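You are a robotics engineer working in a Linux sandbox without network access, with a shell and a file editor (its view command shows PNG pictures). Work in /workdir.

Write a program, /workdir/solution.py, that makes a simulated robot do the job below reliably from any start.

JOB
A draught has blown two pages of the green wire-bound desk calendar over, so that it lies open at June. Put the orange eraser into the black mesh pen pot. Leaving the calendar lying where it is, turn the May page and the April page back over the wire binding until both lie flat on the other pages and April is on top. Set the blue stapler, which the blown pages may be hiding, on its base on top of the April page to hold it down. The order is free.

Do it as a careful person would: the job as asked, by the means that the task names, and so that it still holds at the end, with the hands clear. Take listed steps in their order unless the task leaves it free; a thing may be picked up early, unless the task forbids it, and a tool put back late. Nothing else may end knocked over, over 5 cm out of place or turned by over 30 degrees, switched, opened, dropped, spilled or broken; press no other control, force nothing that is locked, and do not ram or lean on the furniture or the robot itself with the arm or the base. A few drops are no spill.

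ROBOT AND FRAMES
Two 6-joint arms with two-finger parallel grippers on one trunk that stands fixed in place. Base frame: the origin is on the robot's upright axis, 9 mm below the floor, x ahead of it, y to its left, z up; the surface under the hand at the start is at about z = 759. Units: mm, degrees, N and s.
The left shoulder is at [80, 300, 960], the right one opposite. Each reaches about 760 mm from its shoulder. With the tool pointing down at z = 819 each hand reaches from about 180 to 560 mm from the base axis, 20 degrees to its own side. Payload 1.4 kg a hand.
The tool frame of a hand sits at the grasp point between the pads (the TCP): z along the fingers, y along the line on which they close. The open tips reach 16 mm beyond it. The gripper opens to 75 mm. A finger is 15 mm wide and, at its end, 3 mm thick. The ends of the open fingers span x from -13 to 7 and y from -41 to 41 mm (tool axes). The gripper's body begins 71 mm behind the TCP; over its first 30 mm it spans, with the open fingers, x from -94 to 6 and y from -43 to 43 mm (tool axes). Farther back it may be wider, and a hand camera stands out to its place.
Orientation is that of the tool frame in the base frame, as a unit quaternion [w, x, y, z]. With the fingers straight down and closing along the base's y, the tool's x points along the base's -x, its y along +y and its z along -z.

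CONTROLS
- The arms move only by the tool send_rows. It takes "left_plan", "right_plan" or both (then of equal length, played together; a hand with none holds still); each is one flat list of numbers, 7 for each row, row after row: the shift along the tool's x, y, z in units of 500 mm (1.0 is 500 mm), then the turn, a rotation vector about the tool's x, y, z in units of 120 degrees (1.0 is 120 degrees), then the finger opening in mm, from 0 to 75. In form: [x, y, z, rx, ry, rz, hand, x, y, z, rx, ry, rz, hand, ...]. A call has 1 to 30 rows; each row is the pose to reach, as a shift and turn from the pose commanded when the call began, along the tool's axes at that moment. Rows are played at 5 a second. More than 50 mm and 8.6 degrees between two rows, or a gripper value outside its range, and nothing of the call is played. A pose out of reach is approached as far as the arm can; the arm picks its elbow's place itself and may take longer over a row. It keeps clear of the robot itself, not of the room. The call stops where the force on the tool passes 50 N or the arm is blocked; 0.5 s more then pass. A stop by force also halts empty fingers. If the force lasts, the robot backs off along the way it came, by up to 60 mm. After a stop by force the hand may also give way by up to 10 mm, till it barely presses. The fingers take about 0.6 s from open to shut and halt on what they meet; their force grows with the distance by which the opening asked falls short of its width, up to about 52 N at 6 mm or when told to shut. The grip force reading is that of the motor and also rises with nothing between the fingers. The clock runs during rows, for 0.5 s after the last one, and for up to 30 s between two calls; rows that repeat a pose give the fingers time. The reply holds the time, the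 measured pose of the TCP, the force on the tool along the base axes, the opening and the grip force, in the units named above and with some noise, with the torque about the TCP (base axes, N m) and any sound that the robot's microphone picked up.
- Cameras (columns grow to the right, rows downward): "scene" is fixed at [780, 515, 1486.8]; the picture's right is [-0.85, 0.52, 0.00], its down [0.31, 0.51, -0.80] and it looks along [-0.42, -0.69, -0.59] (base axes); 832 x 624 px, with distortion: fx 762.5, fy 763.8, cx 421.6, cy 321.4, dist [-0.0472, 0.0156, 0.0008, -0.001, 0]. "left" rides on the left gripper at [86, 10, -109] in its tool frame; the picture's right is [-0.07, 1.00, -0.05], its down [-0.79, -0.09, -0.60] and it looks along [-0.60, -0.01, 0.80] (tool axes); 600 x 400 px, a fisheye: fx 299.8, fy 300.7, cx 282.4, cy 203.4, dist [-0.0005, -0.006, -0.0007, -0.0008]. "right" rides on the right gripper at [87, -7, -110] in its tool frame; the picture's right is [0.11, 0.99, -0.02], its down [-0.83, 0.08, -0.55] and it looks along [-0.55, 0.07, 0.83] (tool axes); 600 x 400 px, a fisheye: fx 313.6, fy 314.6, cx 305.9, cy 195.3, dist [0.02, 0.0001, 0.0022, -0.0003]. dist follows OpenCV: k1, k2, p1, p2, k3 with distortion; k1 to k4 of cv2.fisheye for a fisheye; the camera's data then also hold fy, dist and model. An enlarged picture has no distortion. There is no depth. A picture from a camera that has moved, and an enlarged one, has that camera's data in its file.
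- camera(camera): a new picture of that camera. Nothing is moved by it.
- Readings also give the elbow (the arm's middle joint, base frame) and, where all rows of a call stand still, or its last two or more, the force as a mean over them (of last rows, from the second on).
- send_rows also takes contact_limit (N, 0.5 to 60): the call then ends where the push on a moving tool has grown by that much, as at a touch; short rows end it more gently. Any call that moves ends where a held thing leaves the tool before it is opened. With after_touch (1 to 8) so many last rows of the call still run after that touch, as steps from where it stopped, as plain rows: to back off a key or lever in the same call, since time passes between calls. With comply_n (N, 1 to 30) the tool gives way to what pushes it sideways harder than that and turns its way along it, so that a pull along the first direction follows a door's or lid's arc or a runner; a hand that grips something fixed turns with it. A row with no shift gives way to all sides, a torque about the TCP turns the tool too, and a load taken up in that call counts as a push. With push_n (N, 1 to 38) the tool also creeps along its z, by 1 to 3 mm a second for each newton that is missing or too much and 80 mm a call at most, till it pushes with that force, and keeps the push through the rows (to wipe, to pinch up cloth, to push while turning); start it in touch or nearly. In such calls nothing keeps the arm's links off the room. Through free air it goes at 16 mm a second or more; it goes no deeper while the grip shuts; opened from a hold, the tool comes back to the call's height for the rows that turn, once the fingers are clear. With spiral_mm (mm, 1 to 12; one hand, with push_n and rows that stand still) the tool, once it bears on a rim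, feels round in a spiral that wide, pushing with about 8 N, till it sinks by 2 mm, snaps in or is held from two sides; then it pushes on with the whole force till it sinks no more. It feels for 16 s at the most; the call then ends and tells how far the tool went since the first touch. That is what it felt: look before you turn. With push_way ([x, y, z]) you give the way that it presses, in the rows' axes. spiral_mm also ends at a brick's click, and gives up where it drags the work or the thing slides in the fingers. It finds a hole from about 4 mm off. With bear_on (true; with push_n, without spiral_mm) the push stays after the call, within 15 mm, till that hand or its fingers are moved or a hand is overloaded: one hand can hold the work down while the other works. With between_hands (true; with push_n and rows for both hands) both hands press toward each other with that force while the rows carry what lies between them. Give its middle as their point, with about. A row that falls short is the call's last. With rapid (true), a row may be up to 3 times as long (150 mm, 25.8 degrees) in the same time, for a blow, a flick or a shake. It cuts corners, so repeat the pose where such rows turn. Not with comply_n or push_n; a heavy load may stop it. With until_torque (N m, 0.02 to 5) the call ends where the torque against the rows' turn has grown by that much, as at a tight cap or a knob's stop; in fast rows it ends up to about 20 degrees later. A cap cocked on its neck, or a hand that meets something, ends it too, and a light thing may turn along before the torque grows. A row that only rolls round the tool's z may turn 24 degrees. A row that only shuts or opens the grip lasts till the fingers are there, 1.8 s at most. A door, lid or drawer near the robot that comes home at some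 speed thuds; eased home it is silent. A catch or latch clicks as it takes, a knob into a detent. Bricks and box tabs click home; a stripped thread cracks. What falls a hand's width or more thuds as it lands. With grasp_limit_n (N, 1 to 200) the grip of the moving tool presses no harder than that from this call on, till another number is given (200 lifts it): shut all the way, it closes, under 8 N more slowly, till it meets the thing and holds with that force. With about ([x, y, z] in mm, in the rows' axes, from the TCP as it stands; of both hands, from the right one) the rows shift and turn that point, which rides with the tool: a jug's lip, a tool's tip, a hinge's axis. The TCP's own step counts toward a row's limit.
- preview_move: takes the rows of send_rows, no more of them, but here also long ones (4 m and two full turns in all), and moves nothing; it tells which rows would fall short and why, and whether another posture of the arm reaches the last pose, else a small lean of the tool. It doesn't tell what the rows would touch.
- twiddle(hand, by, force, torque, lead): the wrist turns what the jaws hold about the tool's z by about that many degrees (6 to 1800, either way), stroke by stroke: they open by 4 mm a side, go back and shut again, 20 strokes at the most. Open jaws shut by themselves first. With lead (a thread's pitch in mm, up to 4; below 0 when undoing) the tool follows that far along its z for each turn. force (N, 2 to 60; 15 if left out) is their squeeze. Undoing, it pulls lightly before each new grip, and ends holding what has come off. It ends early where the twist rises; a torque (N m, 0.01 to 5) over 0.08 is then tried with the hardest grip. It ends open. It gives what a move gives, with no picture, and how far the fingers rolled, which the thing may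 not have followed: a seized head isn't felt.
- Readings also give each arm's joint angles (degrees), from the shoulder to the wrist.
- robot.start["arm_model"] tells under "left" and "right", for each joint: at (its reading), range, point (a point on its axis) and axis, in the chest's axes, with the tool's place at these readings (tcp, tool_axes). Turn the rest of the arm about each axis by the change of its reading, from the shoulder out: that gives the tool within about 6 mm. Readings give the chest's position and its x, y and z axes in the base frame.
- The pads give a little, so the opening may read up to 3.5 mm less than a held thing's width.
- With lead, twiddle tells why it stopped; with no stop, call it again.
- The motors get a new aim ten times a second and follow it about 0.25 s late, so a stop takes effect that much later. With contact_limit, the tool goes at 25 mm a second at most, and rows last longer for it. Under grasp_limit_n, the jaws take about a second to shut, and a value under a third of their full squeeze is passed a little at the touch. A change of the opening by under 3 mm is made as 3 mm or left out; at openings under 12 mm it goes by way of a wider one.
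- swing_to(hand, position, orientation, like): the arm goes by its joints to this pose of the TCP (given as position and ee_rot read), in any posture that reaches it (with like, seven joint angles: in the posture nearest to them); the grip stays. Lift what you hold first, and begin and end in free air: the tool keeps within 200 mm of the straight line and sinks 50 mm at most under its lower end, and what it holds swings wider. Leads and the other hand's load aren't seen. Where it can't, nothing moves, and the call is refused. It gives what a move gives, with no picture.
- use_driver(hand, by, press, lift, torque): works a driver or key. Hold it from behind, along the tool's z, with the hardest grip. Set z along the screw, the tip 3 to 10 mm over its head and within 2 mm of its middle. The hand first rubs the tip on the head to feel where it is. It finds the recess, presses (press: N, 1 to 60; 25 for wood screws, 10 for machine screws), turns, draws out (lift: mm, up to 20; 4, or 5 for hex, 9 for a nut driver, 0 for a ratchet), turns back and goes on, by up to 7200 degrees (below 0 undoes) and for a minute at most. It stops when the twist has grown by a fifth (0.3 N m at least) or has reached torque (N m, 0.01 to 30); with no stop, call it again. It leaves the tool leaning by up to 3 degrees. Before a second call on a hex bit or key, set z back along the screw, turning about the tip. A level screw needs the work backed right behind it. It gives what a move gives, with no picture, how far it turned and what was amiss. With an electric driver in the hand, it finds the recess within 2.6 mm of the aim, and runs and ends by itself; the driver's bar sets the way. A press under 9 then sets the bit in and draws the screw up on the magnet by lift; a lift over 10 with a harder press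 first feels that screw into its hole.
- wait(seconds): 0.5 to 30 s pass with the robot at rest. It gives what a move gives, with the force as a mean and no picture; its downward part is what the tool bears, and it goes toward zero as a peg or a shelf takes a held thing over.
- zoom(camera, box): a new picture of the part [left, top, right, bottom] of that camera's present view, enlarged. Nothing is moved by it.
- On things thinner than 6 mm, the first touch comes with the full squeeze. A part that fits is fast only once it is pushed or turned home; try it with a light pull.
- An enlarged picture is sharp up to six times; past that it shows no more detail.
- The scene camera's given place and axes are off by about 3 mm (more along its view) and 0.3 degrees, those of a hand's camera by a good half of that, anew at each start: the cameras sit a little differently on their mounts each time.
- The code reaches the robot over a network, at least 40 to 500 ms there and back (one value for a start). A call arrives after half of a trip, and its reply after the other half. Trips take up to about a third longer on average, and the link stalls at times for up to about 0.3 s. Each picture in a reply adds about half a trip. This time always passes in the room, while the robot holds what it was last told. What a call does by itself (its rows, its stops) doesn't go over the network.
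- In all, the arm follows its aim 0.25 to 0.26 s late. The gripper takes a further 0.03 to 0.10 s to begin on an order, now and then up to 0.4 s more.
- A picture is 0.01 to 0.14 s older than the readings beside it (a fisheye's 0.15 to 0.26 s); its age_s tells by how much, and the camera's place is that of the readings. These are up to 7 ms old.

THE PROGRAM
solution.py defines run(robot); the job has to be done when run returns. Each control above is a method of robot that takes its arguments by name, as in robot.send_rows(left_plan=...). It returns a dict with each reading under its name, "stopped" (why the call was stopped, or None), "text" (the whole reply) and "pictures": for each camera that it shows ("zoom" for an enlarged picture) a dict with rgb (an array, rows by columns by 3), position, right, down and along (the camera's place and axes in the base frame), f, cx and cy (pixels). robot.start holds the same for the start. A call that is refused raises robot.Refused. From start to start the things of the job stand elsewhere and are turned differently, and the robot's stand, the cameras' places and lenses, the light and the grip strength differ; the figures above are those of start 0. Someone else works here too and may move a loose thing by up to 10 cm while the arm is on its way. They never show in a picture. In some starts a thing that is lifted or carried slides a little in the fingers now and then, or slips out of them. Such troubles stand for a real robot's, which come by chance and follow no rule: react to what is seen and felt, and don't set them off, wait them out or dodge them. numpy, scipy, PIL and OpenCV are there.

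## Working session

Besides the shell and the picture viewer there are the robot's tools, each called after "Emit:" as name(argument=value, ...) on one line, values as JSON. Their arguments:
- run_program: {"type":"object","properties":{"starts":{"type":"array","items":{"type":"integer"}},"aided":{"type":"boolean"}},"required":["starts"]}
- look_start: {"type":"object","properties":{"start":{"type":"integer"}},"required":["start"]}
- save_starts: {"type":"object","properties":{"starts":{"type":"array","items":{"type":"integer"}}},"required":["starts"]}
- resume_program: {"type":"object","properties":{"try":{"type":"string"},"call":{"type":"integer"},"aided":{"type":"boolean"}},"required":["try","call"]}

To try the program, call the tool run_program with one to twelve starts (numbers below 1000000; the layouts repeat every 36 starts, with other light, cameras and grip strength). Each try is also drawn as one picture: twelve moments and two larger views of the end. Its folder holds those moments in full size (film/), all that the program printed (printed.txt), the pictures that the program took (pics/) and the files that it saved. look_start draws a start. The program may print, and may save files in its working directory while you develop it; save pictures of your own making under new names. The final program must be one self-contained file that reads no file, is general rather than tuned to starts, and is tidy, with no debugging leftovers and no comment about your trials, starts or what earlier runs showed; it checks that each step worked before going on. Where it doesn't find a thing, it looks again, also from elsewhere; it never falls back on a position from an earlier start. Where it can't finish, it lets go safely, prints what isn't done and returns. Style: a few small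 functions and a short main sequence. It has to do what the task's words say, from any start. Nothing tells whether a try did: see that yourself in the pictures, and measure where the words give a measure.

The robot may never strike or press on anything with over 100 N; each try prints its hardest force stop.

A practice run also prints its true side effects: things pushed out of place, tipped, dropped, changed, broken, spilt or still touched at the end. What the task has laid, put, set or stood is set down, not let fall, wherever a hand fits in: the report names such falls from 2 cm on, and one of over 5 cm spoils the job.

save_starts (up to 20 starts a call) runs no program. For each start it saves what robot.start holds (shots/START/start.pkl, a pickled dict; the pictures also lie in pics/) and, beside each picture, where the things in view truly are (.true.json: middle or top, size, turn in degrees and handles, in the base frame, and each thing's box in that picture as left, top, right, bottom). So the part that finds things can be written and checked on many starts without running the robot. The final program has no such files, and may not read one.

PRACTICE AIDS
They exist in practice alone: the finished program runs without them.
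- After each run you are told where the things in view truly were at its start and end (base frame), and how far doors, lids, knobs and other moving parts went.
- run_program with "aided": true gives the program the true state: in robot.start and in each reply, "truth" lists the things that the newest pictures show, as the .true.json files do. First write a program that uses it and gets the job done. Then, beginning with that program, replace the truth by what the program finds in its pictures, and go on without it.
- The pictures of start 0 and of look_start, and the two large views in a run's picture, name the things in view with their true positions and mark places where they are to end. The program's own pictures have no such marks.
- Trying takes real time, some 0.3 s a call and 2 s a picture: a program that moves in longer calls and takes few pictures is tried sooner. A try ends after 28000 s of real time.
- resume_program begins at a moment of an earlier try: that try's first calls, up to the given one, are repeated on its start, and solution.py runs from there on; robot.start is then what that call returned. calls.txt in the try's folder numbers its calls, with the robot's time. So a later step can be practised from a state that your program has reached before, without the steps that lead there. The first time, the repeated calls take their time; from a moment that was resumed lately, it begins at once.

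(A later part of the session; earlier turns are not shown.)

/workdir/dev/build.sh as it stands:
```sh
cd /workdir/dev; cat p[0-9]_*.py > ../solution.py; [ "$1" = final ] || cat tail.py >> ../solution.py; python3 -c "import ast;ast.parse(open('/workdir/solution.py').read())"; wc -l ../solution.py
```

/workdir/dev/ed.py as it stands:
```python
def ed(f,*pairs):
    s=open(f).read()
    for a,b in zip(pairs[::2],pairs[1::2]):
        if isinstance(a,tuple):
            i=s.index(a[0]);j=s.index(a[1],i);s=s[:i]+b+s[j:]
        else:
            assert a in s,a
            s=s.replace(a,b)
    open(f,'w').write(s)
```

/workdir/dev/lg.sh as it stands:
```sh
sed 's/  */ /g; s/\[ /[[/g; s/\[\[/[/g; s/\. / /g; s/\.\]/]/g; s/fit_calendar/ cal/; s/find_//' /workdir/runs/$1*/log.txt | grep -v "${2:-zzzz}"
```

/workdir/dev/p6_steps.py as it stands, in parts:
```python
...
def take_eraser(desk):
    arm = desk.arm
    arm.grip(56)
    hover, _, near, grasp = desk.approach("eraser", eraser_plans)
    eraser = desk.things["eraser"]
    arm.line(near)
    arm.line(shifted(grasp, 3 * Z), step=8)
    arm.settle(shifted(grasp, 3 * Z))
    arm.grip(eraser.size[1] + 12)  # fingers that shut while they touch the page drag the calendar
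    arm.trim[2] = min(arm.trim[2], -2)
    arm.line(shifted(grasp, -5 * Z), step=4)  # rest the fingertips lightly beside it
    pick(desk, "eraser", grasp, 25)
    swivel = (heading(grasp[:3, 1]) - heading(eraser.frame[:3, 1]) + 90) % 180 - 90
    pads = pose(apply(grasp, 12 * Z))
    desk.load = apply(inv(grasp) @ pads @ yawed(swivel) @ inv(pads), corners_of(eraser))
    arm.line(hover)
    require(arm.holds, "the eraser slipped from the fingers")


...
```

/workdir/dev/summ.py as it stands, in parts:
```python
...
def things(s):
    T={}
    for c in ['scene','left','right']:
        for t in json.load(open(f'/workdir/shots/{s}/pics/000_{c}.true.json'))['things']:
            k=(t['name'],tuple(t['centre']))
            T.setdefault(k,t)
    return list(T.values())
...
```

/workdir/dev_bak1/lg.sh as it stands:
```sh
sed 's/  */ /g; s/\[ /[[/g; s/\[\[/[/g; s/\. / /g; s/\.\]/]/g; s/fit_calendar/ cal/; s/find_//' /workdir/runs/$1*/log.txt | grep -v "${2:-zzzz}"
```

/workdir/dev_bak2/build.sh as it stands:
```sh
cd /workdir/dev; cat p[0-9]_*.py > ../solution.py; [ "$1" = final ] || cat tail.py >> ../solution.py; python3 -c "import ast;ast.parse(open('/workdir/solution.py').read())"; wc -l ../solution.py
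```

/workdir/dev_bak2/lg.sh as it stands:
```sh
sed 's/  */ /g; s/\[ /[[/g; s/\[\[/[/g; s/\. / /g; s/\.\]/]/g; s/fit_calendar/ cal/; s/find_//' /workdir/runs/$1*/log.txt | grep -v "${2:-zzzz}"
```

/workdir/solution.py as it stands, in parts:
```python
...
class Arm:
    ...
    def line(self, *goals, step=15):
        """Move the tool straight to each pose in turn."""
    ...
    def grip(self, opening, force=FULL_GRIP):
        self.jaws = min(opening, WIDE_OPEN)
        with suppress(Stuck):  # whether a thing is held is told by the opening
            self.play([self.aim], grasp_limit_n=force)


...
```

```bash
cd /workdir/dev; for s in 266 267 269; do echo == $s; sh lg.sh 043_start$s | grep 'MOVED desk\|MOVED pen\|^grip\|^settle\|STUCK' | cut -c1-150; done; sed -n '955,960p;993,998p' ../solution.py
```

```text
== 266
grip (56,) -> 55.9 at [17 -92 157] yaw30 lean15
settle [62 -70 9] yaw0 lean20 err [-0.3 -0.6 -1.1] trim [-2.4 -3.7 -8.6] q[30 53 74 40 103 33]
grip (np.float64(34.53944914731714),) -> 35.0 at [62 -70 8] yaw0 lean21
MOVED desk calendar [2 4 0] grip:593<stow_eraser:937
grip (0, 25) -> 20.9 at [62 -70 4] yaw0 lean21
grip (0, 25) -> 20.9 at [62 -70 4] yaw0 lean21
settle [10 -222 104] yaw0 lean10 err [-1.3 -0.2 -0.8] trim [-1.1 -1.2 -3.6] q[14 29 91 56 95 18]
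MOVED pen pot [0 -2 0] grip:593<release:890<stow_eraser:938
grip (31.9,) -> 32.0 at [11 -223 86] yaw0 lean11
grip (0,) -> 0.0 at [-87 -123 184] yaw45 lean15
settle [-139 -111 81] yaw-270 lean36 err [-0.1 -0.7 -0.2] trim [-1.3 0.3 -2.2] q[58 2 142 10 110 -38]
grip (75,) -> 74.8 at [23 -101 124] yaw-270 lean36
grip (75,) -> 74.8 at [-111 -21 162] yaw60 lean15
settle [-90 19 17] yaw86 lean35 err [1.6 -1 -0.6] trim [0.2 2.5 0.1] q[44 35 109 12 71 -32]
grip (0, 200) -> 33.7 at [-89 21 18] yaw86 lean35
grip (0, 200) -> 33.7 at [-89 21 18] yaw86 lean35
settle [-90 19 47] yaw86 lean35 err [0.1 1.3 -1.9] trim [4.9 7.1 12.4] q[44 31 104 21 71 -32]
MOVED desk calendar [1 1 0] line:579<settle:588<set_stapler:997
settle [72 9 35] yaw90 lean35 err [0.5 0 -2.7] trim [1.3 -1.2 7.8] q[29 60 56 48 63 -51]
grip (73.7,) -> 73.8 at [70 8 23] yaw90 lean35
== 267
grip (56,) -> 55.9 at [17 -92 158] yaw30 lean15
settle [61 -70 9] yaw0 lean20 err [0.2 0.3 -0.4] trim [-0.6 -3.6 -7.6] q[39 56 69 42 99 30]
grip (np.float64(34.82668740413076),) -> 35.1 at [61 -69 8] yaw0 lean21
MOVED desk calendar [1 5 -1] grip:593<stow_eraser:937
grip (0, 25) -> 21.6 at [63 -70 3] yaw0 lean21
grip (0, 25) -> 21.6 at [63 -70 3] yaw0 lean21
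settle [11 -222 105] yaw0 lean15 err [-0.7 -0.6 0.4] trim [-0.7 -0.4 -3.6] q[23 27 94 49 92 16]
MOVED pen pot [3 -7 0] grip:593<release:890<stow_eraser:938
grip (32.3,) -> 32.4 at [13 -222 91] yaw-0 lean16
grip (0,) -> 0.0 at [-94 -114 185] yaw29 lean15
settle [-138 -103 77] yaw78 lean24 err [0.4 0.2 -0 ] trim [-0.9 -2.1 -4 ] q[63 15 121 30 104 -26]
MOVED desk calendar [3 2 1] line:579<turn_pages:959
grip (75,) -> 74.8 at [24 -101 122] yaw78 lean23
grip (75,) -> 74.8 at [-117 -24 165] yaw60 lean15
settle [-98 12 18] yaw-268 lean35 err [0.3 0.4 1.1] trim [1 2.2 -1.4] q[51 36 106 14 64 -42]
grip (0, 200) -> 34.8 at [-98 15 20] yaw-267 lean35
grip (0, 200) -> 34.8 at [-98 15 20] yaw-267 lean35
settle [-98 12 47] yaw-268 lean35 err [0.7 -0.1 -2.5] trim [4.6 8.5 16.3] q[52 32 100 24 64 -41]
settle [74 9 35] yaw80 lean35 err [-0.2 -0.1 -0.3] trim [4.4 3.4 4.8] q[38 60 55 41 63 -42]
MOVED desk calendar [3 4 -1] line:579<set_stapler:997
grip (74.8,) -> 74.8 at [77 14 28] yaw80 lean35
== 269
grip (56,) -> 56.0 at [15 -108 152] yaw44 lean20
settle [61 -69 9] yaw8 lean20 err [0 0.4 1.7] trim [1.5 -0.1 -3.3] q[38 67 47 48 101 28]
grip (np.float64(34.74022686308966),) -> 35.0 at [63 -67 11] yaw8 lean20
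grip (0, 25) -> 22.4 at [63 -67 3] yaw8 lean21
grip (0, 25) -> 22.4 at [63 -67 3] yaw8 lean21
settle [12 -220 108] yaw0 lean15 err [0.3 -1 0.5] trim [-2.1 0.7 -5.3] q[25 33 85 48 98 24]
grip (33.4,) -> 33.4 at [11 -220 90] yaw-0 lean15
grip (0,) -> 0.0 at [-95 -112 187] yaw30 lean15
settle [-143 -106 82] yaw73 lean42 err [0.2 0.4 1 ] trim [0.1 -1.1 -3 ] q[68 17 127 7 124 -21]
MOVED desk calendar [4 2 0] line:579<turn_pages:959
grip (75,) -> 75.0 at [22 -98 123] yaw73 lean42
grip (75,) -> 75.0 at [-111 -52 162] yaw59 lean14
settle [-98 17 18] yaw-262 lean35 err [0.4 -0.2 0.7] trim [1.2 2 -2.5] q[51 46 90 19 67 -42]
grip (0, 200) -> 35.2 at [-97 18 19] yaw-262 lean35
grip (0, 200) -> 35.2 at [-97 18 19] yaw-262 lean35
settle [-98 17 48] yaw-262 lean35 err [1.2 0.4 -3.3] trim [5.2 8.5 16 ] q[51 42 83 28 67 -42]
settle [61 9 36] yaw70 lean35 err [-0.2 -0.7 0.3] trim [7.5 4.6 15.6] q[40 65 45 38 75 -27]
grip (75.2,) -> 75.0 at [65 11 31] yaw70 lean34
def turn_pages(desk):
    desk.use(min(desk.arms, key=lambda arm: 40 * (arm is not desk.arm)
                 + desk.cost(arm, page_plans(arm, desk.page_angle), "pages")))
    measure_pages(desk)
    lift_pages_over(desk)
    desk.month = "April"
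    desk.arm.grip(WIDE_OPEN)
    _, grasp, _, place, way_out = desk.approach("stapler", stapler_plans)
    stapler = desk.things["stapler"]
    take_stapler(desk, grasp)
    stand_on_page(desk, grasp, place, way_out)
    desk.things["stapler"] = stapler._replace(frame=place @ inv(grasp) @ stapler.frame)
```

```bash
cd /workdir/dev && python3 - <<'E'
from ed import ed
ed('p6_steps.py','''    eraser = desk.things["eraser"]
    arm.line(near)
''','''    arm.line(near)
''','''    arm.grip(eraser.size[1] + 12)  # fingers that shut while they touch the page drag the calendar
''','','''  # rest the fingertips lightly beside it
''','''  # rest the fingertips lightly beside it
    eraser = desk.things["eraser"]
''')
E
sh build.sh final; cmp ../solution.py ../final_v1.py && echo identical
```

```text
1038 ../solution.py
identical
```

Emit:
run_program(starts=[276,277,278,279,280,281,282,283,284,285,286,287])

```text
start 276: the program ran to its end; ended at 162 s after 104 calls; force stops 0; side effects: none; picture: runs/044_start276/film.png
truly, at the start (base frame, mm): eraser middle [465.0, -15.0, 769.0], turned -5.0 degrees; pen pot middle [413.0, -161.0, 805.0], turned -95.0 degrees; april page middle [363.0, 64.0, 795.0], turned to 148.3 degrees (shut 0.0, open 335.0); may page middle [363.0, 64.0, 795.0], turned to 148.2 degrees (shut 0.0, open 335.0); stapler middle [329.0, 73.0, 769.0], turned -93.0 degrees; desk calendar middle [503.0, 52.0, 758.0], turned 85.0 degrees; glue stick middle [467.0, 314.0, 802.0], turned 114.0 degrees; hole punch lever middle [559.0, -414.0, 810.0], turned to -0.0 degrees (shut 0.0, open 16.0); hole punch middle [568.0, -408.0, 772.0], turned -55.0 degrees; stapler arm middle [329.0, 72.0, 793.0], turned to -0.0 degrees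 (shut 0.0, open 9.0); june page middle [489.0, 53.0, 763.0], turned to 0.2 degrees (shut 0.0, open 335.0); july page middle [489.0, 53.0, 762.0], turned to 0.2 degrees (shut 0.0, open 335.0); august page middle [489.0, 53.0, 762.0], turned to 0.1 degrees (shut 0.0, open 335.0); september page middle [489.0, 53.0, 762.0], turned to 0.1 degrees (shut 0.0, open 335.0); october page middle [489.0, 53.0, 761.0], turned to 0.1 degrees (shut 0.0, open 335.0); november page middle [489.0, 53.0, 761.0], turned to 0.0 degrees (shut 0.0, open 335.0)
truly, at the end (base frame, mm): eraser middle [405.0, -169.0, 769.0], turned 116.0 degrees; pen pot middle [416.0, -164.0, 805.0], turned -94.0 degrees; april page middle [490.0, 54.0, 763.0], turned to 0.1 degrees (shut 0.0, open 335.0); may page middle [490.0, 54.0, 763.0], turned to 0.1 degrees (shut 0.0, open 335.0); stapler middle [491.0, 48.0, 778.0], turned -96.0 degrees; desk calendar middle [504.0, 53.0, 758.0], turned 85.0 degrees; glue stick middle [467.0, 314.0, 802.0], turned 114.0 degrees; hole punch lever middle [559.0, -414.0, 810.0], turned to -0.0 degrees (shut 0.0, open 16.0); stapler arm middle [491.0, 47.0, 803.0], turned to -0.0 degrees (shut 0.0, open 9.0); pen middle [267.0, -591.0, 759.0], turned -15.0 degrees; hole punch middle [568.0, -408.0, 772.0], turned -55.0 degrees; june page middle [490.0, 54.0, 762.0], turned to 0.1 degrees (shut 0.0, open 335.0); july page middle [490.0, 54.0, 762.0], turned to 0.1 degrees (shut 0.0, open 335.0); august page middle [490.0, 54.0, 762.0], turned to 0.1 degrees (shut 0.0, open 335.0); september page middle [490.0, 54.0, 762.0], turned to 0.1 degrees (shut 0.0, open 335.0); october page middle [490.0, 54.0, 761.0], turned to 0.0 degrees (shut 0.0, open 335.0)
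truly, parts that move: april page turns from 0 (shut) to 335 (open) degrees: 148.3 at the start, 0 to 148.4 on the way, 0.1 at the end; may page turns from 0 (shut) to 335 (open) degrees: 148.2 at the start, 0 to 148.3 on the way, 0.1 at the end; hole punch lever turns from 0 (shut) to 16 (open) degrees: -0 at the start, -0 to -0 on the way, -0 at the end; stapler arm turns from 0 (shut) to 9 (open) degrees: -0 at the start, -0 to -0 on the way, -0 at the end; june page turns from 0 (shut) to 335 (open) degrees: 0.2 at the start, -0 to 0.3 on the way, 0.1 at the end; july page turns from 0 (shut) to 335 (open) degrees: 0.2 at the start, -0 to 0.2 on the way, 0.1 at the end; august page turns from 0 (shut) to 335 (open) degrees: 0.1 at the start, 0 to 0.2 on the way, 0.1 at the end; september page turns from 0 (shut) to 335 (open) degrees: 0.1 at the start, 0 to 0.1 on the way, 0.1 at the end

start 277: the program ran to its end; ended at 150 s after 97 calls; force stops 0; side effects: none; picture: runs/044_start277/film.png
truly, at the start (base frame, mm): eraser middle [501.0, -54.0, 763.0], turned 3.0 degrees; pen pot middle [469.0, -206.0, 799.0], turned -87.0 degrees; april page middle [385.0, 10.0, 782.0], turned to 155.3 degrees (shut 0.0, open 335.0); may page middle [385.0, 10.0, 782.0], turned to 155.2 degrees (shut 0.0, open 335.0); stapler middle [338.0, -1.0, 762.0], turned -75.0 degrees; desk calendar middle [530.0, 18.0, 752.0], turned 93.0 degrees; hole punch lever middle [580.0, -414.0, 801.0], turned to -0.0 degrees (shut 0.0, open 16.0); hole punch middle [586.0, -422.0, 765.0], turned -143.0 degrees; sparkling water bottle middle [666.0, -325.0, 854.0], turned 101.0 degrees; lid middle [666.0, -325.0, 957.0], turned 101.0 degrees; stapler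 arm middle [338.0, -3.0, 785.0], turned to -0.0 degrees (shut 0.0, open 9.0); june page middle [516.0, 17.0, 757.0], turned to 0.2 degrees (shut 0.0, open 335.0); july page middle [516.0, 17.0, 756.0], turned to 0.2 degrees (shut 0.0, open 335.0); august page middle [516.0, 17.0, 756.0], turned to 0.1 degrees (shut 0.0, open 335.0); september page middle [516.0, 17.0, 756.0], turned to 0.1 degrees (shut 0.0, open 335.0); october page middle [516.0, 17.0, 755.0], turned to 0.1 degrees (shut 0.0, open 335.0)
truly, at the end (base frame, mm): eraser middle [466.0, -204.0, 763.0], turned 144.0 degrees; pen pot middle [468.0, -202.0, 799.0], turned -88.0 degrees; april page middle [516.0, 17.0, 757.0], turned to 0.2 degrees (shut 0.0, open 335.0); may page middle [516.0, 17.0, 757.0], turned to 0.1 degrees (shut 0.0, open 335.0); stapler middle [523.0, 23.0, 772.0], turned -106.0 degrees; desk calendar middle [530.0, 17.0, 752.0], turned 93.0 degrees; hole punch lever middle [580.0, -414.0, 801.0], turned to -0.0 degrees (shut 0.0, open 16.0); lid middle [666.0, -325.0, 957.0], turned 101.0 degrees; hole punch middle [586.0, -422.0, 765.0], turned -143.0 degrees; stapler arm middle [524.0, 22.0, 795.0], turned to -0.0 degrees (shut 0.0, open 9.0); sparkling water bottle middle [666.0, -325.0, 854.0], turned 101.0 degrees
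truly, parts that move: april page turns from 0 (shut) to 335 (open) degrees: 155.3 at the start, 0 to 155.4 on the way, 0.2 at the end; may page turns from 0 (shut) to 335 (open) degrees: 155.2 at the start, 0 to 155.3 on the way, 0.1 at the end; hole punch lever turns from 0 (shut) to 16 (open) degrees: -0 at the start, -0 to -0 on the way, -0 at the end; stapler arm turns from 0 (shut) to 9 (open) degrees: -0 at the start, -0 to -0 on the way, -0 at the end; june page turns from 0 (shut) to 335 (open) degrees: 0.2 at the start, 0 to 0.3 on the way, 0.1 at the end; july page turns from 0 (shut) to 335 (open) degrees: 0.2 at the start, 0 to 0.2 on the way, 0.1 at the end; august page turns from 0 (shut) to 335 (open) degrees: 0.1 at the start, 0 to 0.2 on the way, 0.1 at the end; september page turns from 0 (shut) to 335 (open) degrees: 0.1 at the start, 0 to 0.1 on the way, 0.1 at the end

start 278: the program ran to its end; ended at 161 s after 108 calls; force stops 0; side effects: none; picture: runs/044_start278/film.png
truly, at the start (base frame, mm): eraser middle [535.0, -160.0, 761.0], turned -6.0 degrees; pen pot middle [479.0, -306.0, 797.0], turned -96.0 degrees; april page middle [434.0, -80.0, 786.0], turned to 148.8 degrees (shut 0.0, open 335.0); may page middle [434.0, -80.0, 786.0], turned to 148.7 degrees (shut 0.0, open 335.0); stapler middle [392.0, -65.0, 761.0], turned -99.0 degrees; desk calendar middle [574.0, -94.0, 749.0], turned 84.0 degrees; stapler arm middle [392.0, -66.0, 786.0], turned to -0.0 degrees (shut 0.0, open 9.0); june page middle [561.0, -93.0, 754.0], turned to 0.2 degrees (shut 0.0, open 335.0); july page middle [561.0, -93.0, 754.0], turned to 0.2 degrees (shut 0.0, open 335.0); august page middle [561.0, -93.0, 753.0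], turned to 0.1 degrees (shut 0.0, open 335.0); september page middle [561.0, -93.0, 753.0], turned to 0.1 degrees (shut 0.0, open 335.0); october page middle [561.0, -93.0, 753.0], turned to 0.1 degrees (shut 0.0, open 335.0); november page middle [561.0, -93.0, 752.0], turned to 0.0 degrees (shut 0.0, open 335.0); december page middle [561.0, -93.0, 752.0], turned to -0.0 degrees (shut 0.0, open 335.0); january page middle [560.0, -93.0, 747.0], turned to 360.0 degrees (shut 0.0, open 335.0); hole punch lever middle [576.0, -524.0, 799.0], turned to -0.0 degrees (shut 0.0, open 16.0)
truly, at the end (base frame, mm): eraser middle [462.0, -306.0, 782.0], turned 1.0 degrees; pen pot middle [481.0, -306.0, 797.0], turned -96.0 degrees; april page middle [561.0, -93.0, 754.0], turned to 0.1 degrees (shut 0.0, open 335.0); may page middle [561.0, -93.0, 754.0], turned to 0.1 degrees (shut 0.0, open 335.0); stapler middle [562.0, -87.0, 770.0], turned -95.0 degrees; desk calendar middle [574.0, -94.0, 749.0], turned 84.0 degrees; stapler arm middle [562.0, -89.0, 796.0], turned to -0.0 degrees (shut 0.0, open 9.0); hole punch lever middle [576.0, -524.0, 799.0], turned to -0.0 degrees (shut 0.0, open 16.0); june page middle [561.0, -93.0, 754.0], turned to 0.1 degrees (shut 0.0, open 335.0); july page middle [561.0, -93.0, 753.0], turned to 0.1 degrees (shut 0.0, open 335.0); august page middle [561.0, -93.0, 753.0], turned to 0.1 degrees (shut 0.0, open 335.0); september page middle [561.0, -93.0, 753.0], turned to 0.0 degrees (shut 0.0, open 335.0); october page middle [561.0, -93.0, 752.0], turned to 0.0 degrees (shut 0.0, open 335.0); november page middle [561.0, -93.0, 752.0], turned to 0.0 degrees (shut 0.0, open 335.0); december page middle [561.0, -93.0, 752.0],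 turned to -0.0 degrees (shut 0.0, open 335.0); january page middle [560.0, -93.0, 747.0], turned to 360.0 degrees (shut 0.0, open 335.0)
truly, parts that move: april page turns from 0 (shut) to 335 (open) degrees: 148.8 at the start, 0.1 to 148.9 on the way, 0.1 at the end; may page turns from 0 (shut) to 335 (open) degrees: 148.7 at the start, 0.1 to 148.9 on the way, 0.1 at the end; stapler arm turns from 0 (shut) to 9 (open) degrees: -0 at the start, -0 to -0 on the way, -0 at the end; june page turns from 0 (shut) to 335 (open) degrees: 0.2 at the start, 0.1 to 0.3 on the way, 0.1 at the end; july page turns from 0 (shut) to 335 (open) degrees: 0.2 at the start, 0.1 to 0.2 on the way, 0.1 at the end; august page turns from 0 (shut) to 335 (open) degrees: 0.1 at the start, 0.1 to 0.2 on the way, 0.1 at the end; september page turns from 0 (shut) to 335 (open) degrees: 0.1 at the start, 0 to 0.1 on the way, 0 at the end; october page turns from 0 (shut) to 335 (open) degrees: 0.1 at the start, 0 to 0.1 on the way, 0 at the end

start 279: the program ran to its end; ended at 189 s after 126 calls; force stops 0; side effects: none; picture: runs/044_start279/film.png
truly, at the start (base frame, mm): eraser middle [466.0, -5.0, 766.0], turned 7.0 degrees; pen pot middle [445.0, -159.0, 802.0], turned -83.0 degrees; april page middle [352.0, 51.0, 796.0], turned to 144.9 degrees (shut 0.0, open 335.0); may page middle [352.0, 51.0, 796.0], turned to 144.8 degrees (shut 0.0, open 335.0); stapler middle [320.0, 46.0, 768.0], turned -74.0 degrees; desk calendar middle [490.0, 68.0, 755.0], turned 97.0 degrees; sparkling water bottle middle [539.0, 395.0, 857.0], turned 117.0 degrees; lid middle [539.0, 395.0, 961.0], turned 117.0 degrees; hole punch lever middle [639.0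, -383.0, 805.0], turned to -0.0 degrees (shut 0.0, open 16.0); june page middle [476.0, 66.0, 760.0], turned to 0.2 degrees (shut 0.0, open 335.0); july page middle [476.0, 66.0, 760.0], turned to 0.2 degrees (shut 0.0, open 335.0); august page middle [476.0, 66.0, 759.0], turned to 0.1 degrees (shut 0.0, open 335.0); september page middle [476.0, 66.0, 759.0], turned to 0.1 degrees (shut 0.0, open 335.0); october page middle [476.0, 66.0, 759.0], turned to 0.1 degrees (shut 0.0, open 335.0); november page middle [476.0, 66.0, 758.0], turned to 0.0 degrees (shut 0.0, open 335.0); december page middle [476.0, 66.0, 758.0], turned to -0.0 degrees (shut 0.0, open 335.0)
truly, at the end (base frame, mm): eraser middle [449.0, -159.0, 761.0], turned -113.0 degrees; pen pot middle [446.0, -158.0, 802.0], turned -83.0 degrees; april page middle [479.0, 69.0, 760.0], turned to 0.1 degrees (shut 0.0, open 335.0); may page middle [479.0, 69.0, 760.0], turned to 0.1 degrees (shut 0.0, open 335.0); stapler middle [484.0, 74.0, 777.0], turned -93.0 degrees; desk calendar middle [493.0, 71.0, 755.0], turned 97.0 degrees; lid middle [539.0, 395.0, 961.0], turned 117.0 degrees; sparkling water bottle middle [539.0, 395.0, 857.0], turned 117.0 degrees; stapler arm middle [484.0, 73.0, 804.0], turned to -0.0 degrees (shut 0.0, open 9.0); june page middle [479.0, 69.0, 760.0], turned to 0.1 degrees (shut 0.0, open 335.0); july page middle [479.0, 69.0, 760.0], turned to 0.1 degrees (shut 0.0, open 335.0); august page middle [479.0, 69.0, 759.0], turned to 0.1 degrees (shut 0.0, open 335.0); september page middle [479.0, 69.0, 759.0], turned to 0.0 degrees (shut 0.0, open 335.0); calendar stand middle [495.0, 71.0, 754.0], turned to -0.0 degrees (shut 0.0, open 24.0); pen middle [388.0,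 -609.0, 756.0], turned -3.0 degrees; hole punch lever middle [639.0, -383.0, 805.0], turned to -0.0 degrees (shut 0.0, open 16.0)
truly, parts that move: april page turns from 0 (shut) to 335 (open) degrees: 144.9 at the start, 0.1 to 146.1 on the way, 0.1 at the end; may page turns from 0 (shut) to 335 (open) degrees: 144.8 at the start, 0.1 to 146 on the way, 0.1 at the end; hole punch lever turns from 0 (shut) to 16 (open) degrees: -0 at the start, -0 to -0 on the way, -0 at the end; june page turns from 0 (shut) to 335 (open) degrees: 0.2 at the start, 0.1 to 0.3 on the way, 0.1 at the end; july page turns from 0 (shut) to 335 (open) degrees: 0.2 at the start, 0 to 0.2 on the way, 0.1 at the end; august page turns from 0 (shut) to 335 (open) degrees: 0.1 at the start, 0 to 0.2 on the way, 0.1 at the end; september page turns from 0 (shut) to 335 (open) degrees: 0.1 at the start, 0 to 0.1 on the way, 0 at the end; october page turns from 0 (shut) to 335 (open) degrees: 0.1 at the start, 0 to 0.1 on the way, 0 at the end

start 280: the program ran to its end; ended at 207 s after 133 calls; force stops 0; side effects: none; picture: runs/044_start280/film.png
truly, at the start (base frame, mm): eraser middle [582.0, -76.0, 765.0], turned -7.0 degrees; pen pot middle [525.0, -221.0, 798.0], turned -97.0 degrees; april page middle [482.0, 6.0, 791.0], turned to 149.2 degrees (shut 0.0, open 335.0); may page middle [482.0, 6.0, 791.0], turned to 149.2 degrees (shut 0.0, open 335.0); stapler middle [440.0, -2.0, 766.0], turned -101.0 degrees; desk calendar middle [622.0, -10.0, 755.0], turned 83.0 degrees; glue stick middle [504.0, 259.0, 799.0], turned 83.0 degrees; mug middle [538.0, -417.0, 798.0], turned -84.0 degrees; lid middle [710.0, -332.0, 904.0], turned 116.0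 degrees; stapler arm middle [440.0, -3.0, 790.0], turned to -0.0 degrees (shut 0.0, open 9.0); coffee jar middle [710.0, -332.0, 832.0], turned 116.0 degrees; hole punch lever middle [626.0, -555.0, 804.0], turned to -0.0 degrees (shut 0.0, open 16.0); pen middle [365.0, -645.0, 756.0], turned -17.0 degrees; hole punch middle [636.0, -553.0, 768.0], turned -75.0 degrees; june page middle [608.0, -9.0, 759.0], turned to 0.2 degrees (shut 0.0, open 335.0); july page middle [608.0, -9.0, 759.0], turned to 0.2 degrees (shut 0.0, open 335.0)
truly, at the end (base frame, mm): eraser middle [524.0, -219.0, 760.0], turned 101.0 degrees; pen pot middle [526.0, -222.0, 798.0], turned -97.0 degrees; april page middle [609.0, -9.0, 760.0], turned to 0.2 degrees (shut 0.0, open 335.0); may page middle [609.0, -9.0, 760.0], turned to 0.1 degrees (shut 0.0, open 335.0); stapler middle [604.0, -4.0, 775.0], turned -127.0 degrees; desk calendar middle [622.0, -11.0, 755.0], turned 83.0 degrees; glue stick middle [504.0, 259.0, 799.0], turned 83.0 degrees; mug middle [538.0, -417.0, 798.0], turned -84.0 degrees
truly, parts that move: april page turns from 0 (shut) to 335 (open) degrees: 149.2 at the start, 0.1 to 149.4 on the way, 0.2 at the end; may page turns from 0 (shut) to 335 (open) degrees: 149.2 at the start, 0.1 to 149.4 on the way, 0.1 at the end; stapler arm turns from 0 (shut) to 9 (open) degrees: -0 at the start, -0 to -0 on the way, -0 at the end; hole punch lever turns from 0 (shut) to 16 (open) degrees: -0 at the start, -0 to -0 on the way, -0 at the end; june page turns from 0 (shut) to 335 (open) degrees: 0.2 at the start, 0.1 to 0.3 on the way, 0.1 at the end; july page turns from 0 (shut) to 335 (open) degrees: 0.2 at the start, 0.1 to 0.2 on the way, 0.1 at the end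; calendar stand turns from 0 (shut) to 24 (open) degrees: -0 at the start, -0 to -0 on the way, -0 at the end; august page turns from 0 (shut) to 335 (open) degrees: 0.1 at the start, 0 to 0.2 on the way, 0.1 at the end

start 281: the program ran to its end; ended at 219 s after 135 calls; force stops 0; side effects: none; picture: runs/044_start281/film.png
truly, at the start (base frame, mm): eraser middle [592.0, -116.0, 772.0], turned -4.0 degrees; pen pot middle [541.0, -262.0, 804.0], turned -94.0 degrees; april page middle [491.0, -38.0, 800.0], turned to 146.4 degrees (shut 0.0, open 335.0); may page middle [491.0, -38.0, 800.0], turned to 146.3 degrees (shut 0.0, open 335.0); stapler middle [455.0, -43.0, 773.0], turned -82.0 degrees; desk calendar middle [630.0, -49.0, 761.0], turned 86.0 degrees; sparkling water bottle middle [635.0, -415.0, 863.0], turned -37.0 degrees; stapler arm middle [455.0, -45.0, 800.0], turned to -0.0 degrees (shut 0.0, open 9.0); lid middle [635.0, -415.0, 967.0], turned -37.0 degrees; hole punch lever middle [573.0, -524.0, 812.0], turned to -0.0 degrees (shut 0.0, open 16.0); sparkling water bottle middle [694.0, 198.0, 863.0], turned 32.0 degrees; hole punch middle [582.0, -527.0, 775.0], turned -110.0 degrees; lid middle [694.0, 198.0, 967.0], turned 32.0 degrees; june page middle [616.0, -48.0, 766.0], turned to 0.2 degrees (shut 0.0, open 335.0); calendar stand middle [632.0, -49.0, 759.0], turned to -0.0 degrees (shut 0.0, open 24.0); pen middle [397.0, -692.0, 762.0], turned -14.0 degrees
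truly, at the end (base frame, mm): eraser middle [542.0, -261.0, 766.0], turned -177.0 degrees; pen pot middle [542.0, -261.0, 804.0], turned -94.0 degrees; april page middle [619.0, -50.0, 766.0], turned to 0.1 degrees (shut 0.0, open 335.0); may page middle [619.0, -50.0, 766.0], turned to 0.1 degrees (shut 0.0, open 335.0); stapler middle [628.0, -27.0, 783.0], turned -123.0 degrees; desk calendar middle [633.0, -51.0, 761.0], turned 86.0 degrees; lid middle [635.0, -415.0, 967.0], turned -37.0 degrees; sparkling water bottle middle [635.0, -415.0, 863.0], turned -37.0 degrees; hole punch lever middle [573.0, -524.0, 812.0], turned to -0.0 degrees (shut 0.0, open 16.0); lid middle [694.0, 198.0, 967.0], turned 32.0 degrees
truly, parts that move: april page turns from 0 (shut) to 335 (open) degrees: 146.4 at the start, 0.1 to 147.1 on the way, 0.1 at the end; may page turns from 0 (shut) to 335 (open) degrees: 146.3 at the start, 0.1 to 147 on the way, 0.1 at the end; stapler arm turns from 0 (shut) to 9 (open) degrees: -0 at the start, -0 to -0 on the way, -0 at the end; hole punch lever turns from 0 (shut) to 16 (open) degrees: -0 at the start, -0 to -0 on the way, -0 at the end; june page turns from 0 (shut) to 335 (open) degrees: 0.2 at the start, 0.1 to 0.3 on the way, 0.1 at the end; calendar stand turns from 0 (shut) to 24 (open) degrees: -0 at the start, -0 to -0 on the way, -0 at the end; cable flap turns from 0 (shut) to 105 (open) degrees: 90.7 at the start, 90.7 to 90.7 on the way, 90.7 at the end; july page turns from 0 (shut) to 335 (open) degrees: 0.2 at the start, 0.1 to 0.2 on the way, 0.1 at the end

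start 282: the program ran to its end; ended at 202 s after 105 calls; force stops 0; side effects: none; picture: runs/044_start282/film.png
truly, at the start (base frame, mm): eraser middle [548.0, 4.0, 758.0], turned 3.0 degrees; pen pot middle [517.0, -148.0, 795.0], turned -87.0 degrees; april page middle [434.0, 67.0, 780.0], turned to 152.0 degrees (shut 0.0, open 335.0); may page middle [434.0, 67.0, 780.0], turned to 152.0 degrees (shut 0.0, open 335.0); stapler middle [393.0, 51.0, 758.0], turned -78.0 degrees; desk calendar middle [576.0, 76.0, 747.0], turned 93.0 degrees; stapler arm middle [393.0, 49.0, 782.0], turned to -0.0 degrees (shut 0.0, open 9.0); hole punch lever middle [656.0, -366.0, 797.0], turned to -0.0 degrees (shut 0.0, open 16.0); hole punch middle [666.0, -364.0, 760.0], turned -79.0 degrees; june page middle [563.0, 75.0, 751.0], turned to 0.2 degrees (shut 0.0, open 335.0); july page middle [563.0, 75.0, 751.0], turned to 0.2 degrees (shut 0.0, open 335.0); august page middle [563.0, 75.0, 751.0], turned to 0.1 degrees (shut 0.0, open 335.0); september page middle [563.0, 75.0, 750.0], turned to 0.1 degrees (shut 0.0, open 335.0); october page middle [563.0, 75.0, 750.0], turned to 0.1 degrees (shut 0.0, open 335.0); november page middle [563.0, 75.0, 750.0], turned to 0.0 degrees (shut 0.0, open 335.0); december page middle [563.0, 75.0, 749.0], turned to -0.0 degrees (shut 0.0, open 335.0)
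truly, at the end (base frame, mm): eraser middle [500.0, -146.0, 779.0], turned -6.0 degrees; pen pot middle [517.0, -148.0, 795.0], turned -86.0 degrees; april page middle [563.0, 68.0, 752.0], turned to 0.1 degrees (shut 0.0, open 335.0); may page middle [563.0, 68.0, 752.0], turned to 0.1 degrees (shut 0.0, open 335.0); stapler middle [565.0, 91.0, 767.0], turned -115.0 degrees; desk calendar middle [577.0, 69.0, 747.0], turned 94.0 degrees; stapler arm middle [565.0, 90.0, 791.0], turned to -0.0 degrees (shut 0.0, open 9.0); pen middle [433.0, -594.0, 747.0], turned -7.0 degrees; lid middle [706.0, 349.0, 952.0], turned 43.0 degrees
truly, parts that move: april page turns from 0 (shut) to 335 (open) degrees: 152 at the start, 0.1 to 152.1 on the way, 0.1 at the end; may page turns from 0 (shut) to 335 (open) degrees: 152 at the start, 0.1 to 152 on the way, 0.1 at the end; stapler arm turns from 0 (shut) to 9 (open) degrees: -0 at the start, -0 to -0 on the way, -0 at the end; hole punch lever turns from 0 (shut) to 16 (open) degrees: -0 at the start, -0 to -0 on the way, -0 at the end; june page turns from 0 (shut) to 335 (open) degrees: 0.2 at the start, 0.1 to 0.3 on the way, 0.1 at the end; july page turns from 0 (shut) to 335 (open) degrees: 0.2 at the start, 0.1 to 0.2 on the way, 0.1 at the end; august page turns from 0 (shut) to 335 (open) degrees: 0.1 at the start, 0.1 to 0.2 on the way, 0.1 at the end; september page turns from 0 (shut) to 335 (open) degrees: 0.1 at the start, 0 to 0.1 on the way, 0.1 at the end

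start 283: the program ran to its end; ended at 158 s after 103 calls; force stops 0; side effects: none; picture: runs/044_start283/film.png
truly, at the start (base frame, mm): eraser middle [492.0, -9.0, 767.0], turned 6.0 degrees; pen pot middle [467.0, -162.0, 803.0], turned -84.0 degrees; april page middle [378.0, 50.0, 794.0], turned to 146.6 degrees (shut 0.0, open 335.0); may page middle [378.0, 50.0, 795.0], turned to 146.5 degrees (shut 0.0, open 335.0); stapler middle [340.0, 36.0, 767.0], turned -95.0 degrees; desk calendar middle [517.0, 64.0, 756.0], turned 96.0 degrees; lid middle [622.0, 326.0, 905.0], turned -71.0 degrees; coffee jar middle [622.0, 326.0, 833.0], turned -71.0 degrees; hole punch lever middle [610.0, -368.0, 805.0], turned to -0.0 degrees (shut 0.0, open 16.0); hole punch middle [614.0, -359.0, 769.0], turned -27.0 degrees; stapler arm middle [340.0, 35.0, 791.0], turned to -0.0 degrees (shut 0.0, open 9.0); june page middle [504.0, 62.0, 760.0], turned to 0.2 degrees (shut 0.0, open 335.0); july page middle [504.0, 62.0, 760.0], turned to 0.2 degrees (shut 0.0, open 335.0); august page middle [504.0, 62.0, 760.0], turned to 0.1 degrees (shut 0.0, open 335.0); september page middle [504.0, 62.0, 759.0], turned to 0.1 degrees (shut 0.0, open 335.0); november page middle [504.0, 62.0, 759.0], turned to 0.0 degrees (shut 0.0, open 335.0)
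truly, at the end (base frame, mm): eraser middle [476.0, -152.0, 789.0], turned -130.0 degrees; pen pot middle [468.0, -162.0, 804.0], turned -84.0 degrees; april page middle [504.0, 62.0, 760.0], turned to 0.1 degrees (shut 0.0, open 335.0); may page middle [504.0, 62.0, 760.0], turned to 0.1 degrees (shut 0.0, open 335.0); stapler middle [510.0, 59.0, 776.0], turned -107.0 degrees; desk calendar middle [517.0, 64.0, 755.0], turned 96.0 degrees; lid middle [622.0, 326.0, 905.0], turned -71.0 degrees; stapler arm middle [510.0, 57.0, 800.0], turned to -0.0 degrees (shut 0.0, open 9.0); coffee jar middle [622.0, 326.0, 833.0], turned -71.0 degrees; hole punch lever middle [610.0, -368.0, 805.0], turned to -0.0 degrees (shut 0.0, open 16.0); june page middle [504.0, 62.0, 760.0], turned to 0.1 degrees (shut 0.0, open 335.0); july page middle [504.0, 62.0, 760.0], turned to 0.1 degrees (shut 0.0, open 335.0); august page middle [504.0, 62.0, 760.0], turned to 0.1 degrees (shut 0.0, open 335.0); calendar stand middle [520.0, 64.0, 754.0], turned to -0.0 degrees (shut 0.0, open 24.0); pen middle [401.0, -611.0, 756.0], turned -4.0 degrees; hole punch middle [614.0, -359.0, 769.0], turned -27.0 degrees
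truly, parts that move: april page turns from 0 (shut) to 335 (open) degrees: 146.6 at the start, 0.1 to 146.8 on the way, 0.1 at the end; may page turns from 0 (shut) to 335 (open) degrees: 146.5 at the start, 0.1 to 146.7 on the way, 0.1 at the end; hole punch lever turns from 0 (shut) to 16 (open) degrees: -0 at the start, -0 to -0 on the way, -0 at the end; stapler arm turns from 0 (shut) to 9 (open) degrees: -0 at the start, -0 to -0 on the way, -0 at the end; june page turns from 0 (shut) to 335 (open) degrees: 0.2 at the start, 0.1 to 0.3 on the way, 0.1 at the end; july page turns from 0 (shut) to 335 (open) degrees: 0.2 at the start, 0 to 0.2 on the way, 0.1 at the end; august page turns from 0 (shut) to 335 (open) degrees: 0.1 at the start, 0 to 0.2 on the way, 0.1 at the end; september page turns from 0 (shut) to 335 (open) degrees: 0.1 at the start, 0 to 0.1 on the way, 0 at the end

start 284: the program ran to its end; ended at 213 s after 106 calls; force stops 0; side effects: none; picture: runs/044_start284/film.png
truly, at the start (base frame, mm): eraser middle [595.0, -5.0, 757.0], turned 3.0 degrees; pen pot middle [562.0, -157.0, 793.0], turned -87.0 degrees; april page middle [480.0, 60.0, 778.0], turned to 153.1 degrees (shut 0.0, open 335.0); may page middle [480.0, 60.0, 778.0], turned to 153.1 degrees (shut 0.0, open 335.0); stapler middle [427.0, 55.0, 757.0], turned -85.0 degrees; desk calendar middle [624.0, 67.0, 745.0], turned 93.0 degrees; mug middle [552.0, -391.0, 788.0], turned 97.0 degrees; stapler arm middle [427.0, 54.0, 783.0], turned to -0.0 degrees (shut 0.0, open 9.0); pen middle [474.0, -602.0, 746.0], turned -7.0 degrees; hole punch lever middle [710.0, -406.0, 797.0], turned to -0.0 degrees (shut 0.0, open 16.0); hole punch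 middle [720.0, -403.0, 759.0], turned -74.0 degrees; lid middle [558.0, 313.0, 951.0], turned 4.0 degrees; pen middle [436.0, -648.0, 746.0], turned 8.0 degrees; sparkling water bottle middle [558.0, 313.0, 847.0], turned 4.0 degrees; june page middle [610.0, 66.0, 750.0], turned to 0.2 degrees (shut 0.0, open 335.0)
truly, at the end (base frame, mm): eraser middle [562.0, -157.0, 751.0], turned -8.0 degrees; pen pot middle [563.0, -156.0, 793.0], turned -87.0 degrees; april page middle [610.0, 66.0, 750.0], turned to 0.1 degrees (shut 0.0, open 335.0); stapler middle [609.0, 60.0, 767.0], turned -58.0 degrees; desk calendar middle [624.0, 67.0, 745.0], turned 93.0 degrees; lid middle [558.0, 313.0, 951.0], turned 4.0 degrees; sparkling water bottle middle [558.0, 313.0, 847.0], turned 4.0 degrees; mug middle [552.0, -391.0, 788.0], turned 97.0 degrees
truly, parts that move: april page turns from 0 (shut) to 335 (open) degrees: 153.1 at the start, 0.1 to 153.2 on the way, 0.1 at the end; may page turns from 0 (shut) to 335 (open) degrees: 153.1 at the start, 0.1 to 153.1 on the way, 0.1 at the end; stapler arm turns from 0 (shut) to 9 (open) degrees: -0 at the start, -0 to -0 on the way, -0 at the end; hole punch lever turns from 0 (shut) to 16 (open) degrees: -0 at the start, -0 to -0 on the way, -0 at the end; june page turns from 0 (shut) to 335 (open) degrees: 0.2 at the start, 0.1 to 0.3 on the way, 0.1 at the end; calendar stand turns from 0 (shut) to 24 (open) degrees: -0 at the start, -0 to -0 on the way, -0 at the end; july page turns from 0 (shut) to 335 (open) degrees: 0.2 at the start, 0.1 to 0.2 on the way, 0.1 at the end; august page turns from 0 (shut) to 335 (open) degrees: 0.1 at the start, 0.1 to 0.2 on the way, 0.1 at the end

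start 285: the program ran to its end; ended at 205 s after 125 calls; force stops 0; side effects: none; picture: runs/044_start285/film.png
truly, at the start (base frame, mm): eraser middle [494.0, -53.0, 769.0], turned 2.0 degrees; pen pot middle [461.0, -204.0, 804.0], turned -88.0 degrees; april page middle [382.0, 13.0, 793.0], turned to 150.3 degrees (shut 0.0, open 335.0); may page middle [382.0, 13.0, 793.0], turned to 150.2 degrees (shut 0.0, open 335.0); stapler middle [348.0, 23.0, 768.0], turned -69.0 degrees; desk calendar middle [524.0, 19.0, 757.0], turned 92.0 degrees; hole punch lever middle [623.0, -436.0, 808.0], turned to -0.0 degrees (shut 0.0, open 16.0); hole punch middle [630.0, -443.0, 771.0], turned -135.0 degrees; stapler arm middle [349.0, 21.0, 791.0], turned to -0.0 degrees (shut 0.0, open 9.0); june page middle [510.0, 18.0, 762.0], turned to 0.2 degrees (shut 0.0, open 335.0); july page middle [510.0, 18.0, 762.0], turned to 0.2 degrees (shut 0.0, open 335.0); august page middle [510.0, 18.0, 762.0], turned to 0.1 degrees (shut 0.0, open 335.0); september page middle [510.0, 18.0, 761.0], turned to 0.1 degrees (shut 0.0, open 335.0); october page middle [510.0, 18.0, 761.0], turned to 0.1 degrees (shut 0.0, open 335.0); november page middle [510.0, 18.0, 760.0], turned to 0.0 degrees (shut 0.0, open 335.0); december page middle [510.0, 18.0, 760.0], turned to -0.0 degrees (shut 0.0, open 335.0)
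truly, at the end (base frame, mm): eraser middle [461.0, -199.0, 763.0], turned 170.0 degrees; pen pot middle [462.0, -204.0, 804.0], turned -87.0 degrees; april page middle [511.0, 20.0, 762.0], turned to 0.2 degrees (shut 0.0, open 335.0); may page middle [511.0, 20.0, 762.0], turned to 0.1 degrees (shut 0.0, open 335.0); stapler middle [515.0, 23.0, 777.0], turned -88.0 degrees; desk calendar middle [525.0, 21.0, 757.0], turned 92.0 degrees; stapler arm middle [516.0, 21.0, 801.0], turned to -0.0 degrees (shut 0.0, open 9.0); hole punch lever middle [623.0, -436.0, 808.0], turned to -0.0 degrees (shut 0.0, open 16.0); june page middle [511.0, 20.0, 762.0], turned to 0.1 degrees (shut 0.0, open 335.0); july page middle [511.0, 20.0, 762.0], turned to 0.1 degrees (shut 0.0, open 335.0); august page middle [511.0, 20.0, 761.0], turned to 0.1 degrees (shut 0.0, open 335.0); september page middle [511.0, 20.0, 761.0], turned to 0.1 degrees (shut 0.0, open 335.0); october page middle [511.0, 20.0, 761.0], turned to 0.0 degrees (shut 0.0, open 335.0); november page middle [511.0, 20.0, 760.0], turned to 0.0 degrees (shut 0.0, open 335.0); december page middle [511.0, 20.0, 760.0], turned to -0.0 degrees (shut 0.0, open 335.0); january page middle [511.0, 20.0, 755.0], turned to 360.0 degrees (shut 0.0, open 335.0)
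truly, parts that move: april page turns from 0 (shut) to 335 (open) degrees: 150.3 at the start, 0 to 150.6 on the way, 0.2 at the end; may page turns from 0 (shut) to 335 (open) degrees: 150.2 at the start, 0 to 150.6 on the way, 0.1 at the end; hole punch lever turns from 0 (shut) to 16 (open) degrees: -0 at the start, -0 to -0 on the way, -0 at the end; stapler arm turns from 0 (shut) to 9 (open) degrees: -0 at the start, -0 to -0 on the way, -0 at the end; june page turns from 0 (shut) to 335 (open) degrees: 0.2 at the start, 0 to 0.3 on the way, 0.1 at the end; july page turns from 0 (shut) to 335 (open) degrees: 0.2 at the start, 0 to 0.2 on the way, 0.1 at the end; august page turns from 0 (shut) to 335 (open) degrees: 0.1 at the start, 0 to 0.2 on the way, 0.1 at the end; september page turns from 0 (shut) to 335 (open) degrees: 0.1 at the start, 0 to 0.1 on the way, 0.1 at the end

start 286: the program ran to its end; ended at 265 s after 150 calls; force stops 0; side effects: none; picture: runs/044_start286/film.png
truly, at the start (base frame, mm): eraser middle [609.0, 30.0, 772.0], turned 6.0 degrees; pen pot middle [585.0, -123.0, 808.0], turned -84.0 degrees; april page middle [492.0, 88.0, 794.0], turned to 151.7 degrees (shut 0.0, open 335.0); may page middle [492.0, 88.0, 794.0], turned to 151.7 degrees (shut 0.0, open 335.0); stapler middle [451.0, 70.0, 771.0], turned -80.0 degrees; desk calendar middle [634.0, 103.0, 760.0], turned 96.0 degrees; stapler arm middle [451.0, 68.0, 795.0], turned to -0.0 degrees (shut 0.0, open 9.0); hole punch lever middle [664.0, -341.0, 811.0], turned to -0.0 degrees (shut 0.0, open 16.0); hole punch middle [673.0, -345.0, 774.0], turned -114.0 degrees; pen middle [521.0, -572.0, 760.0], turned -4.0 degrees;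 june page middle [620.0, 102.0, 765.0], turned to 0.2 degrees (shut 0.0, open 335.0); july page middle [620.0, 102.0, 765.0], turned to 0.2 degrees (shut 0.0, open 335.0); august page middle [620.0, 102.0, 764.0], turned to 0.1 degrees (shut 0.0, open 335.0); september page middle [620.0, 102.0, 764.0], turned to 0.1 degrees (shut 0.0, open 335.0); october page middle [620.0, 102.0, 764.0], turned to 0.1 degrees (shut 0.0, open 335.0); november page middle [620.0, 102.0, 763.0], turned to 0.0 degrees (shut 0.0, open 335.0)
truly, at the end (base frame, mm): eraser middle [583.0, -119.0, 766.0], turned 165.0 degrees; pen pot middle [580.0, -122.0, 808.0], turned -85.0 degrees; april page middle [630.0, 109.0, 765.0], turned to 0.2 degrees (shut 0.0, open 335.0); stapler middle [618.0, 102.0, 781.0], turned -54.0 degrees; desk calendar middle [644.0, 111.0, 760.0], turned 97.0 degrees; stapler arm middle [620.0, 100.0, 805.0], turned to -0.0 degrees (shut 0.0, open 9.0)
truly, parts that move: april page turns from 0 (shut) to 335 (open) degrees: 151.7 at the start, 0.2 to 154.3 on the way, 0.2 at the end; may page turns from 0 (shut) to 335 (open) degrees: 151.7 at the start, 0.1 to 154.2 on the way, 0.1 at the end; stapler arm turns from 0 (shut) to 9 (open) degrees: -0 at the start, -0 to -0 on the way, -0 at the end; hole punch lever turns from 0 (shut) to 16 (open) degrees: -0 at the start, -0 to -0 on the way, -0 at the end; june page turns from 0 (shut) to 335 (open) degrees: 0.2 at the start, 0.1 to 0.3 on the way, 0.1 at the end; july page turns from 0 (shut) to 335 (open) degrees: 0.2 at the start, 0.1 to 0.2 on the way, 0.1 at the end; august page turns from 0 (shut) to 335 (open) degrees: 0.1 at the start, 0 to 0.2 on the way, 0.1 at the end; september page turns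 from 0 (shut) to 335 (open) degrees: 0.1 at the start, 0 to 0.1 on the way, 0.1 at the end

start 287: the program ran to its end; ended at 214 s after 127 calls; force stops 0; side effects: none; picture: runs/044_start287/film.png
truly, at the start (base frame, mm): eraser middle [516.0, -103.0, 774.0], turned -6.0 degrees; pen pot middle [460.0, -247.0, 805.0], turned -96.0 degrees; april page middle [417.0, -21.0, 801.0], turned to 147.7 degrees (shut 0.0, open 335.0); may page middle [417.0, -21.0, 801.0], turned to 147.6 degrees (shut 0.0, open 335.0); stapler middle [385.0, -15.0, 775.0], turned -81.0 degrees; desk calendar middle [556.0, -37.0, 763.0], turned 84.0 degrees; hole punch lever middle [513.0, -498.0, 815.0], turned to -0.0 degrees (shut 0.0, open 16.0); hole punch middle [521.0, -505.0, 777.0], turned -132.0 degrees; stapler arm middle [386.0, -16.0, 799.0], turned to -0.0 degrees (shut 0.0, open 9.0); june page middle [543.0, -35.0, 768.0], turned to 0.2 degrees (shut 0.0, open 335.0); july page middle [543.0, -35.0, 768.0], turned to 0.2 degrees (shut 0.0, open 335.0); august page middle [543.0, -35.0, 767.0], turned to 0.1 degrees (shut 0.0, open 335.0); september page middle [543.0, -35.0, 767.0], turned to 0.1 degrees (shut 0.0, open 335.0); october page middle [543.0, -35.0, 767.0], turned to 0.1 degrees (shut 0.0, open 335.0); november page middle [543.0, -35.0, 766.0], turned to 0.0 degrees (shut 0.0, open 335.0); december page middle [543.0, -35.0, 766.0], turned to -0.0 degrees (shut 0.0, open 335.0)
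truly, at the end (base frame, mm): eraser middle [458.0, -246.0, 768.0], turned -169.0 degrees; pen pot middle [460.0, -248.0, 805.0], turned -96.0 degrees; april page middle [548.0, -35.0, 768.0], turned to 0.1 degrees (shut 0.0, open 335.0); may page middle [548.0, -35.0, 768.0], turned to 0.1 degrees (shut 0.0, open 335.0); stapler middle [549.0, -37.0, 784.0], turned -97.0 degrees; desk calendar middle [561.0, -37.0, 763.0], turned 83.0 degrees; hole punch lever middle [513.0, -498.0, 815.0], turned to -0.0 degrees (shut 0.0, open 16.0); hole punch middle [521.0, -505.0, 777.0], turned -132.0 degrees; stapler arm middle [549.0, -39.0, 809.0], turned to -0.0 degrees (shut 0.0, open 9.0); june page middle [548.0, -35.0, 768.0], turned to 0.1 degrees (shut 0.0, open 335.0); july page middle [548.0, -35.0, 768.0], turned to 0.1 degrees (shut 0.0, open 335.0); august page middle [548.0, -35.0, 767.0], turned to 0.1 degrees (shut 0.0, open 335.0); october page middle [548.0, -35.0, 767.0], turned to 0.0 degrees (shut 0.0, open 335.0); november page middle [548.0, -35.0, 766.0], turned to 0.0 degrees (shut 0.0, open 335.0); december page middle [548.0, -35.0, 766.0], turned to -0.0 degrees (shut 0.0, open 335.0)
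truly, parts that move: april page turns from 0 (shut) to 335 (open) degrees: 147.7 at the start, 0 to 149.6 on the way, 0.1 at the end; may page turns from 0 (shut) to 335 (open) degrees: 147.6 at the start, 0 to 149.5 on the way, 0.1 at the end; hole punch lever turns from 0 (shut) to 16 (open) degrees: -0 at the start, -0 to -0 on the way, -0 at the end; stapler arm turns from 0 (shut) to 9 (open) degrees: -0 at the start, -0 to -0 on the way, -0 at the end; june page turns from 0 (shut) to 335 (open) degrees: 0.2 at the start, 0 to 0.3 on the way, 0.1 at the end; july page turns from 0 (shut) to 335 (open) degrees: 0.2 at the start, 0 to 0.2 on the way, 0.1 at the end; august page turns from 0 (shut) to 335 (open) degrees: 0.1 at the start, 0 to 0.2 on the way, 0.1 at the end; september page turns from 0 (shut) to 335 (open) degrees: 0.1 at the start, 0 to 0.1 on the way, 0 at the end
```

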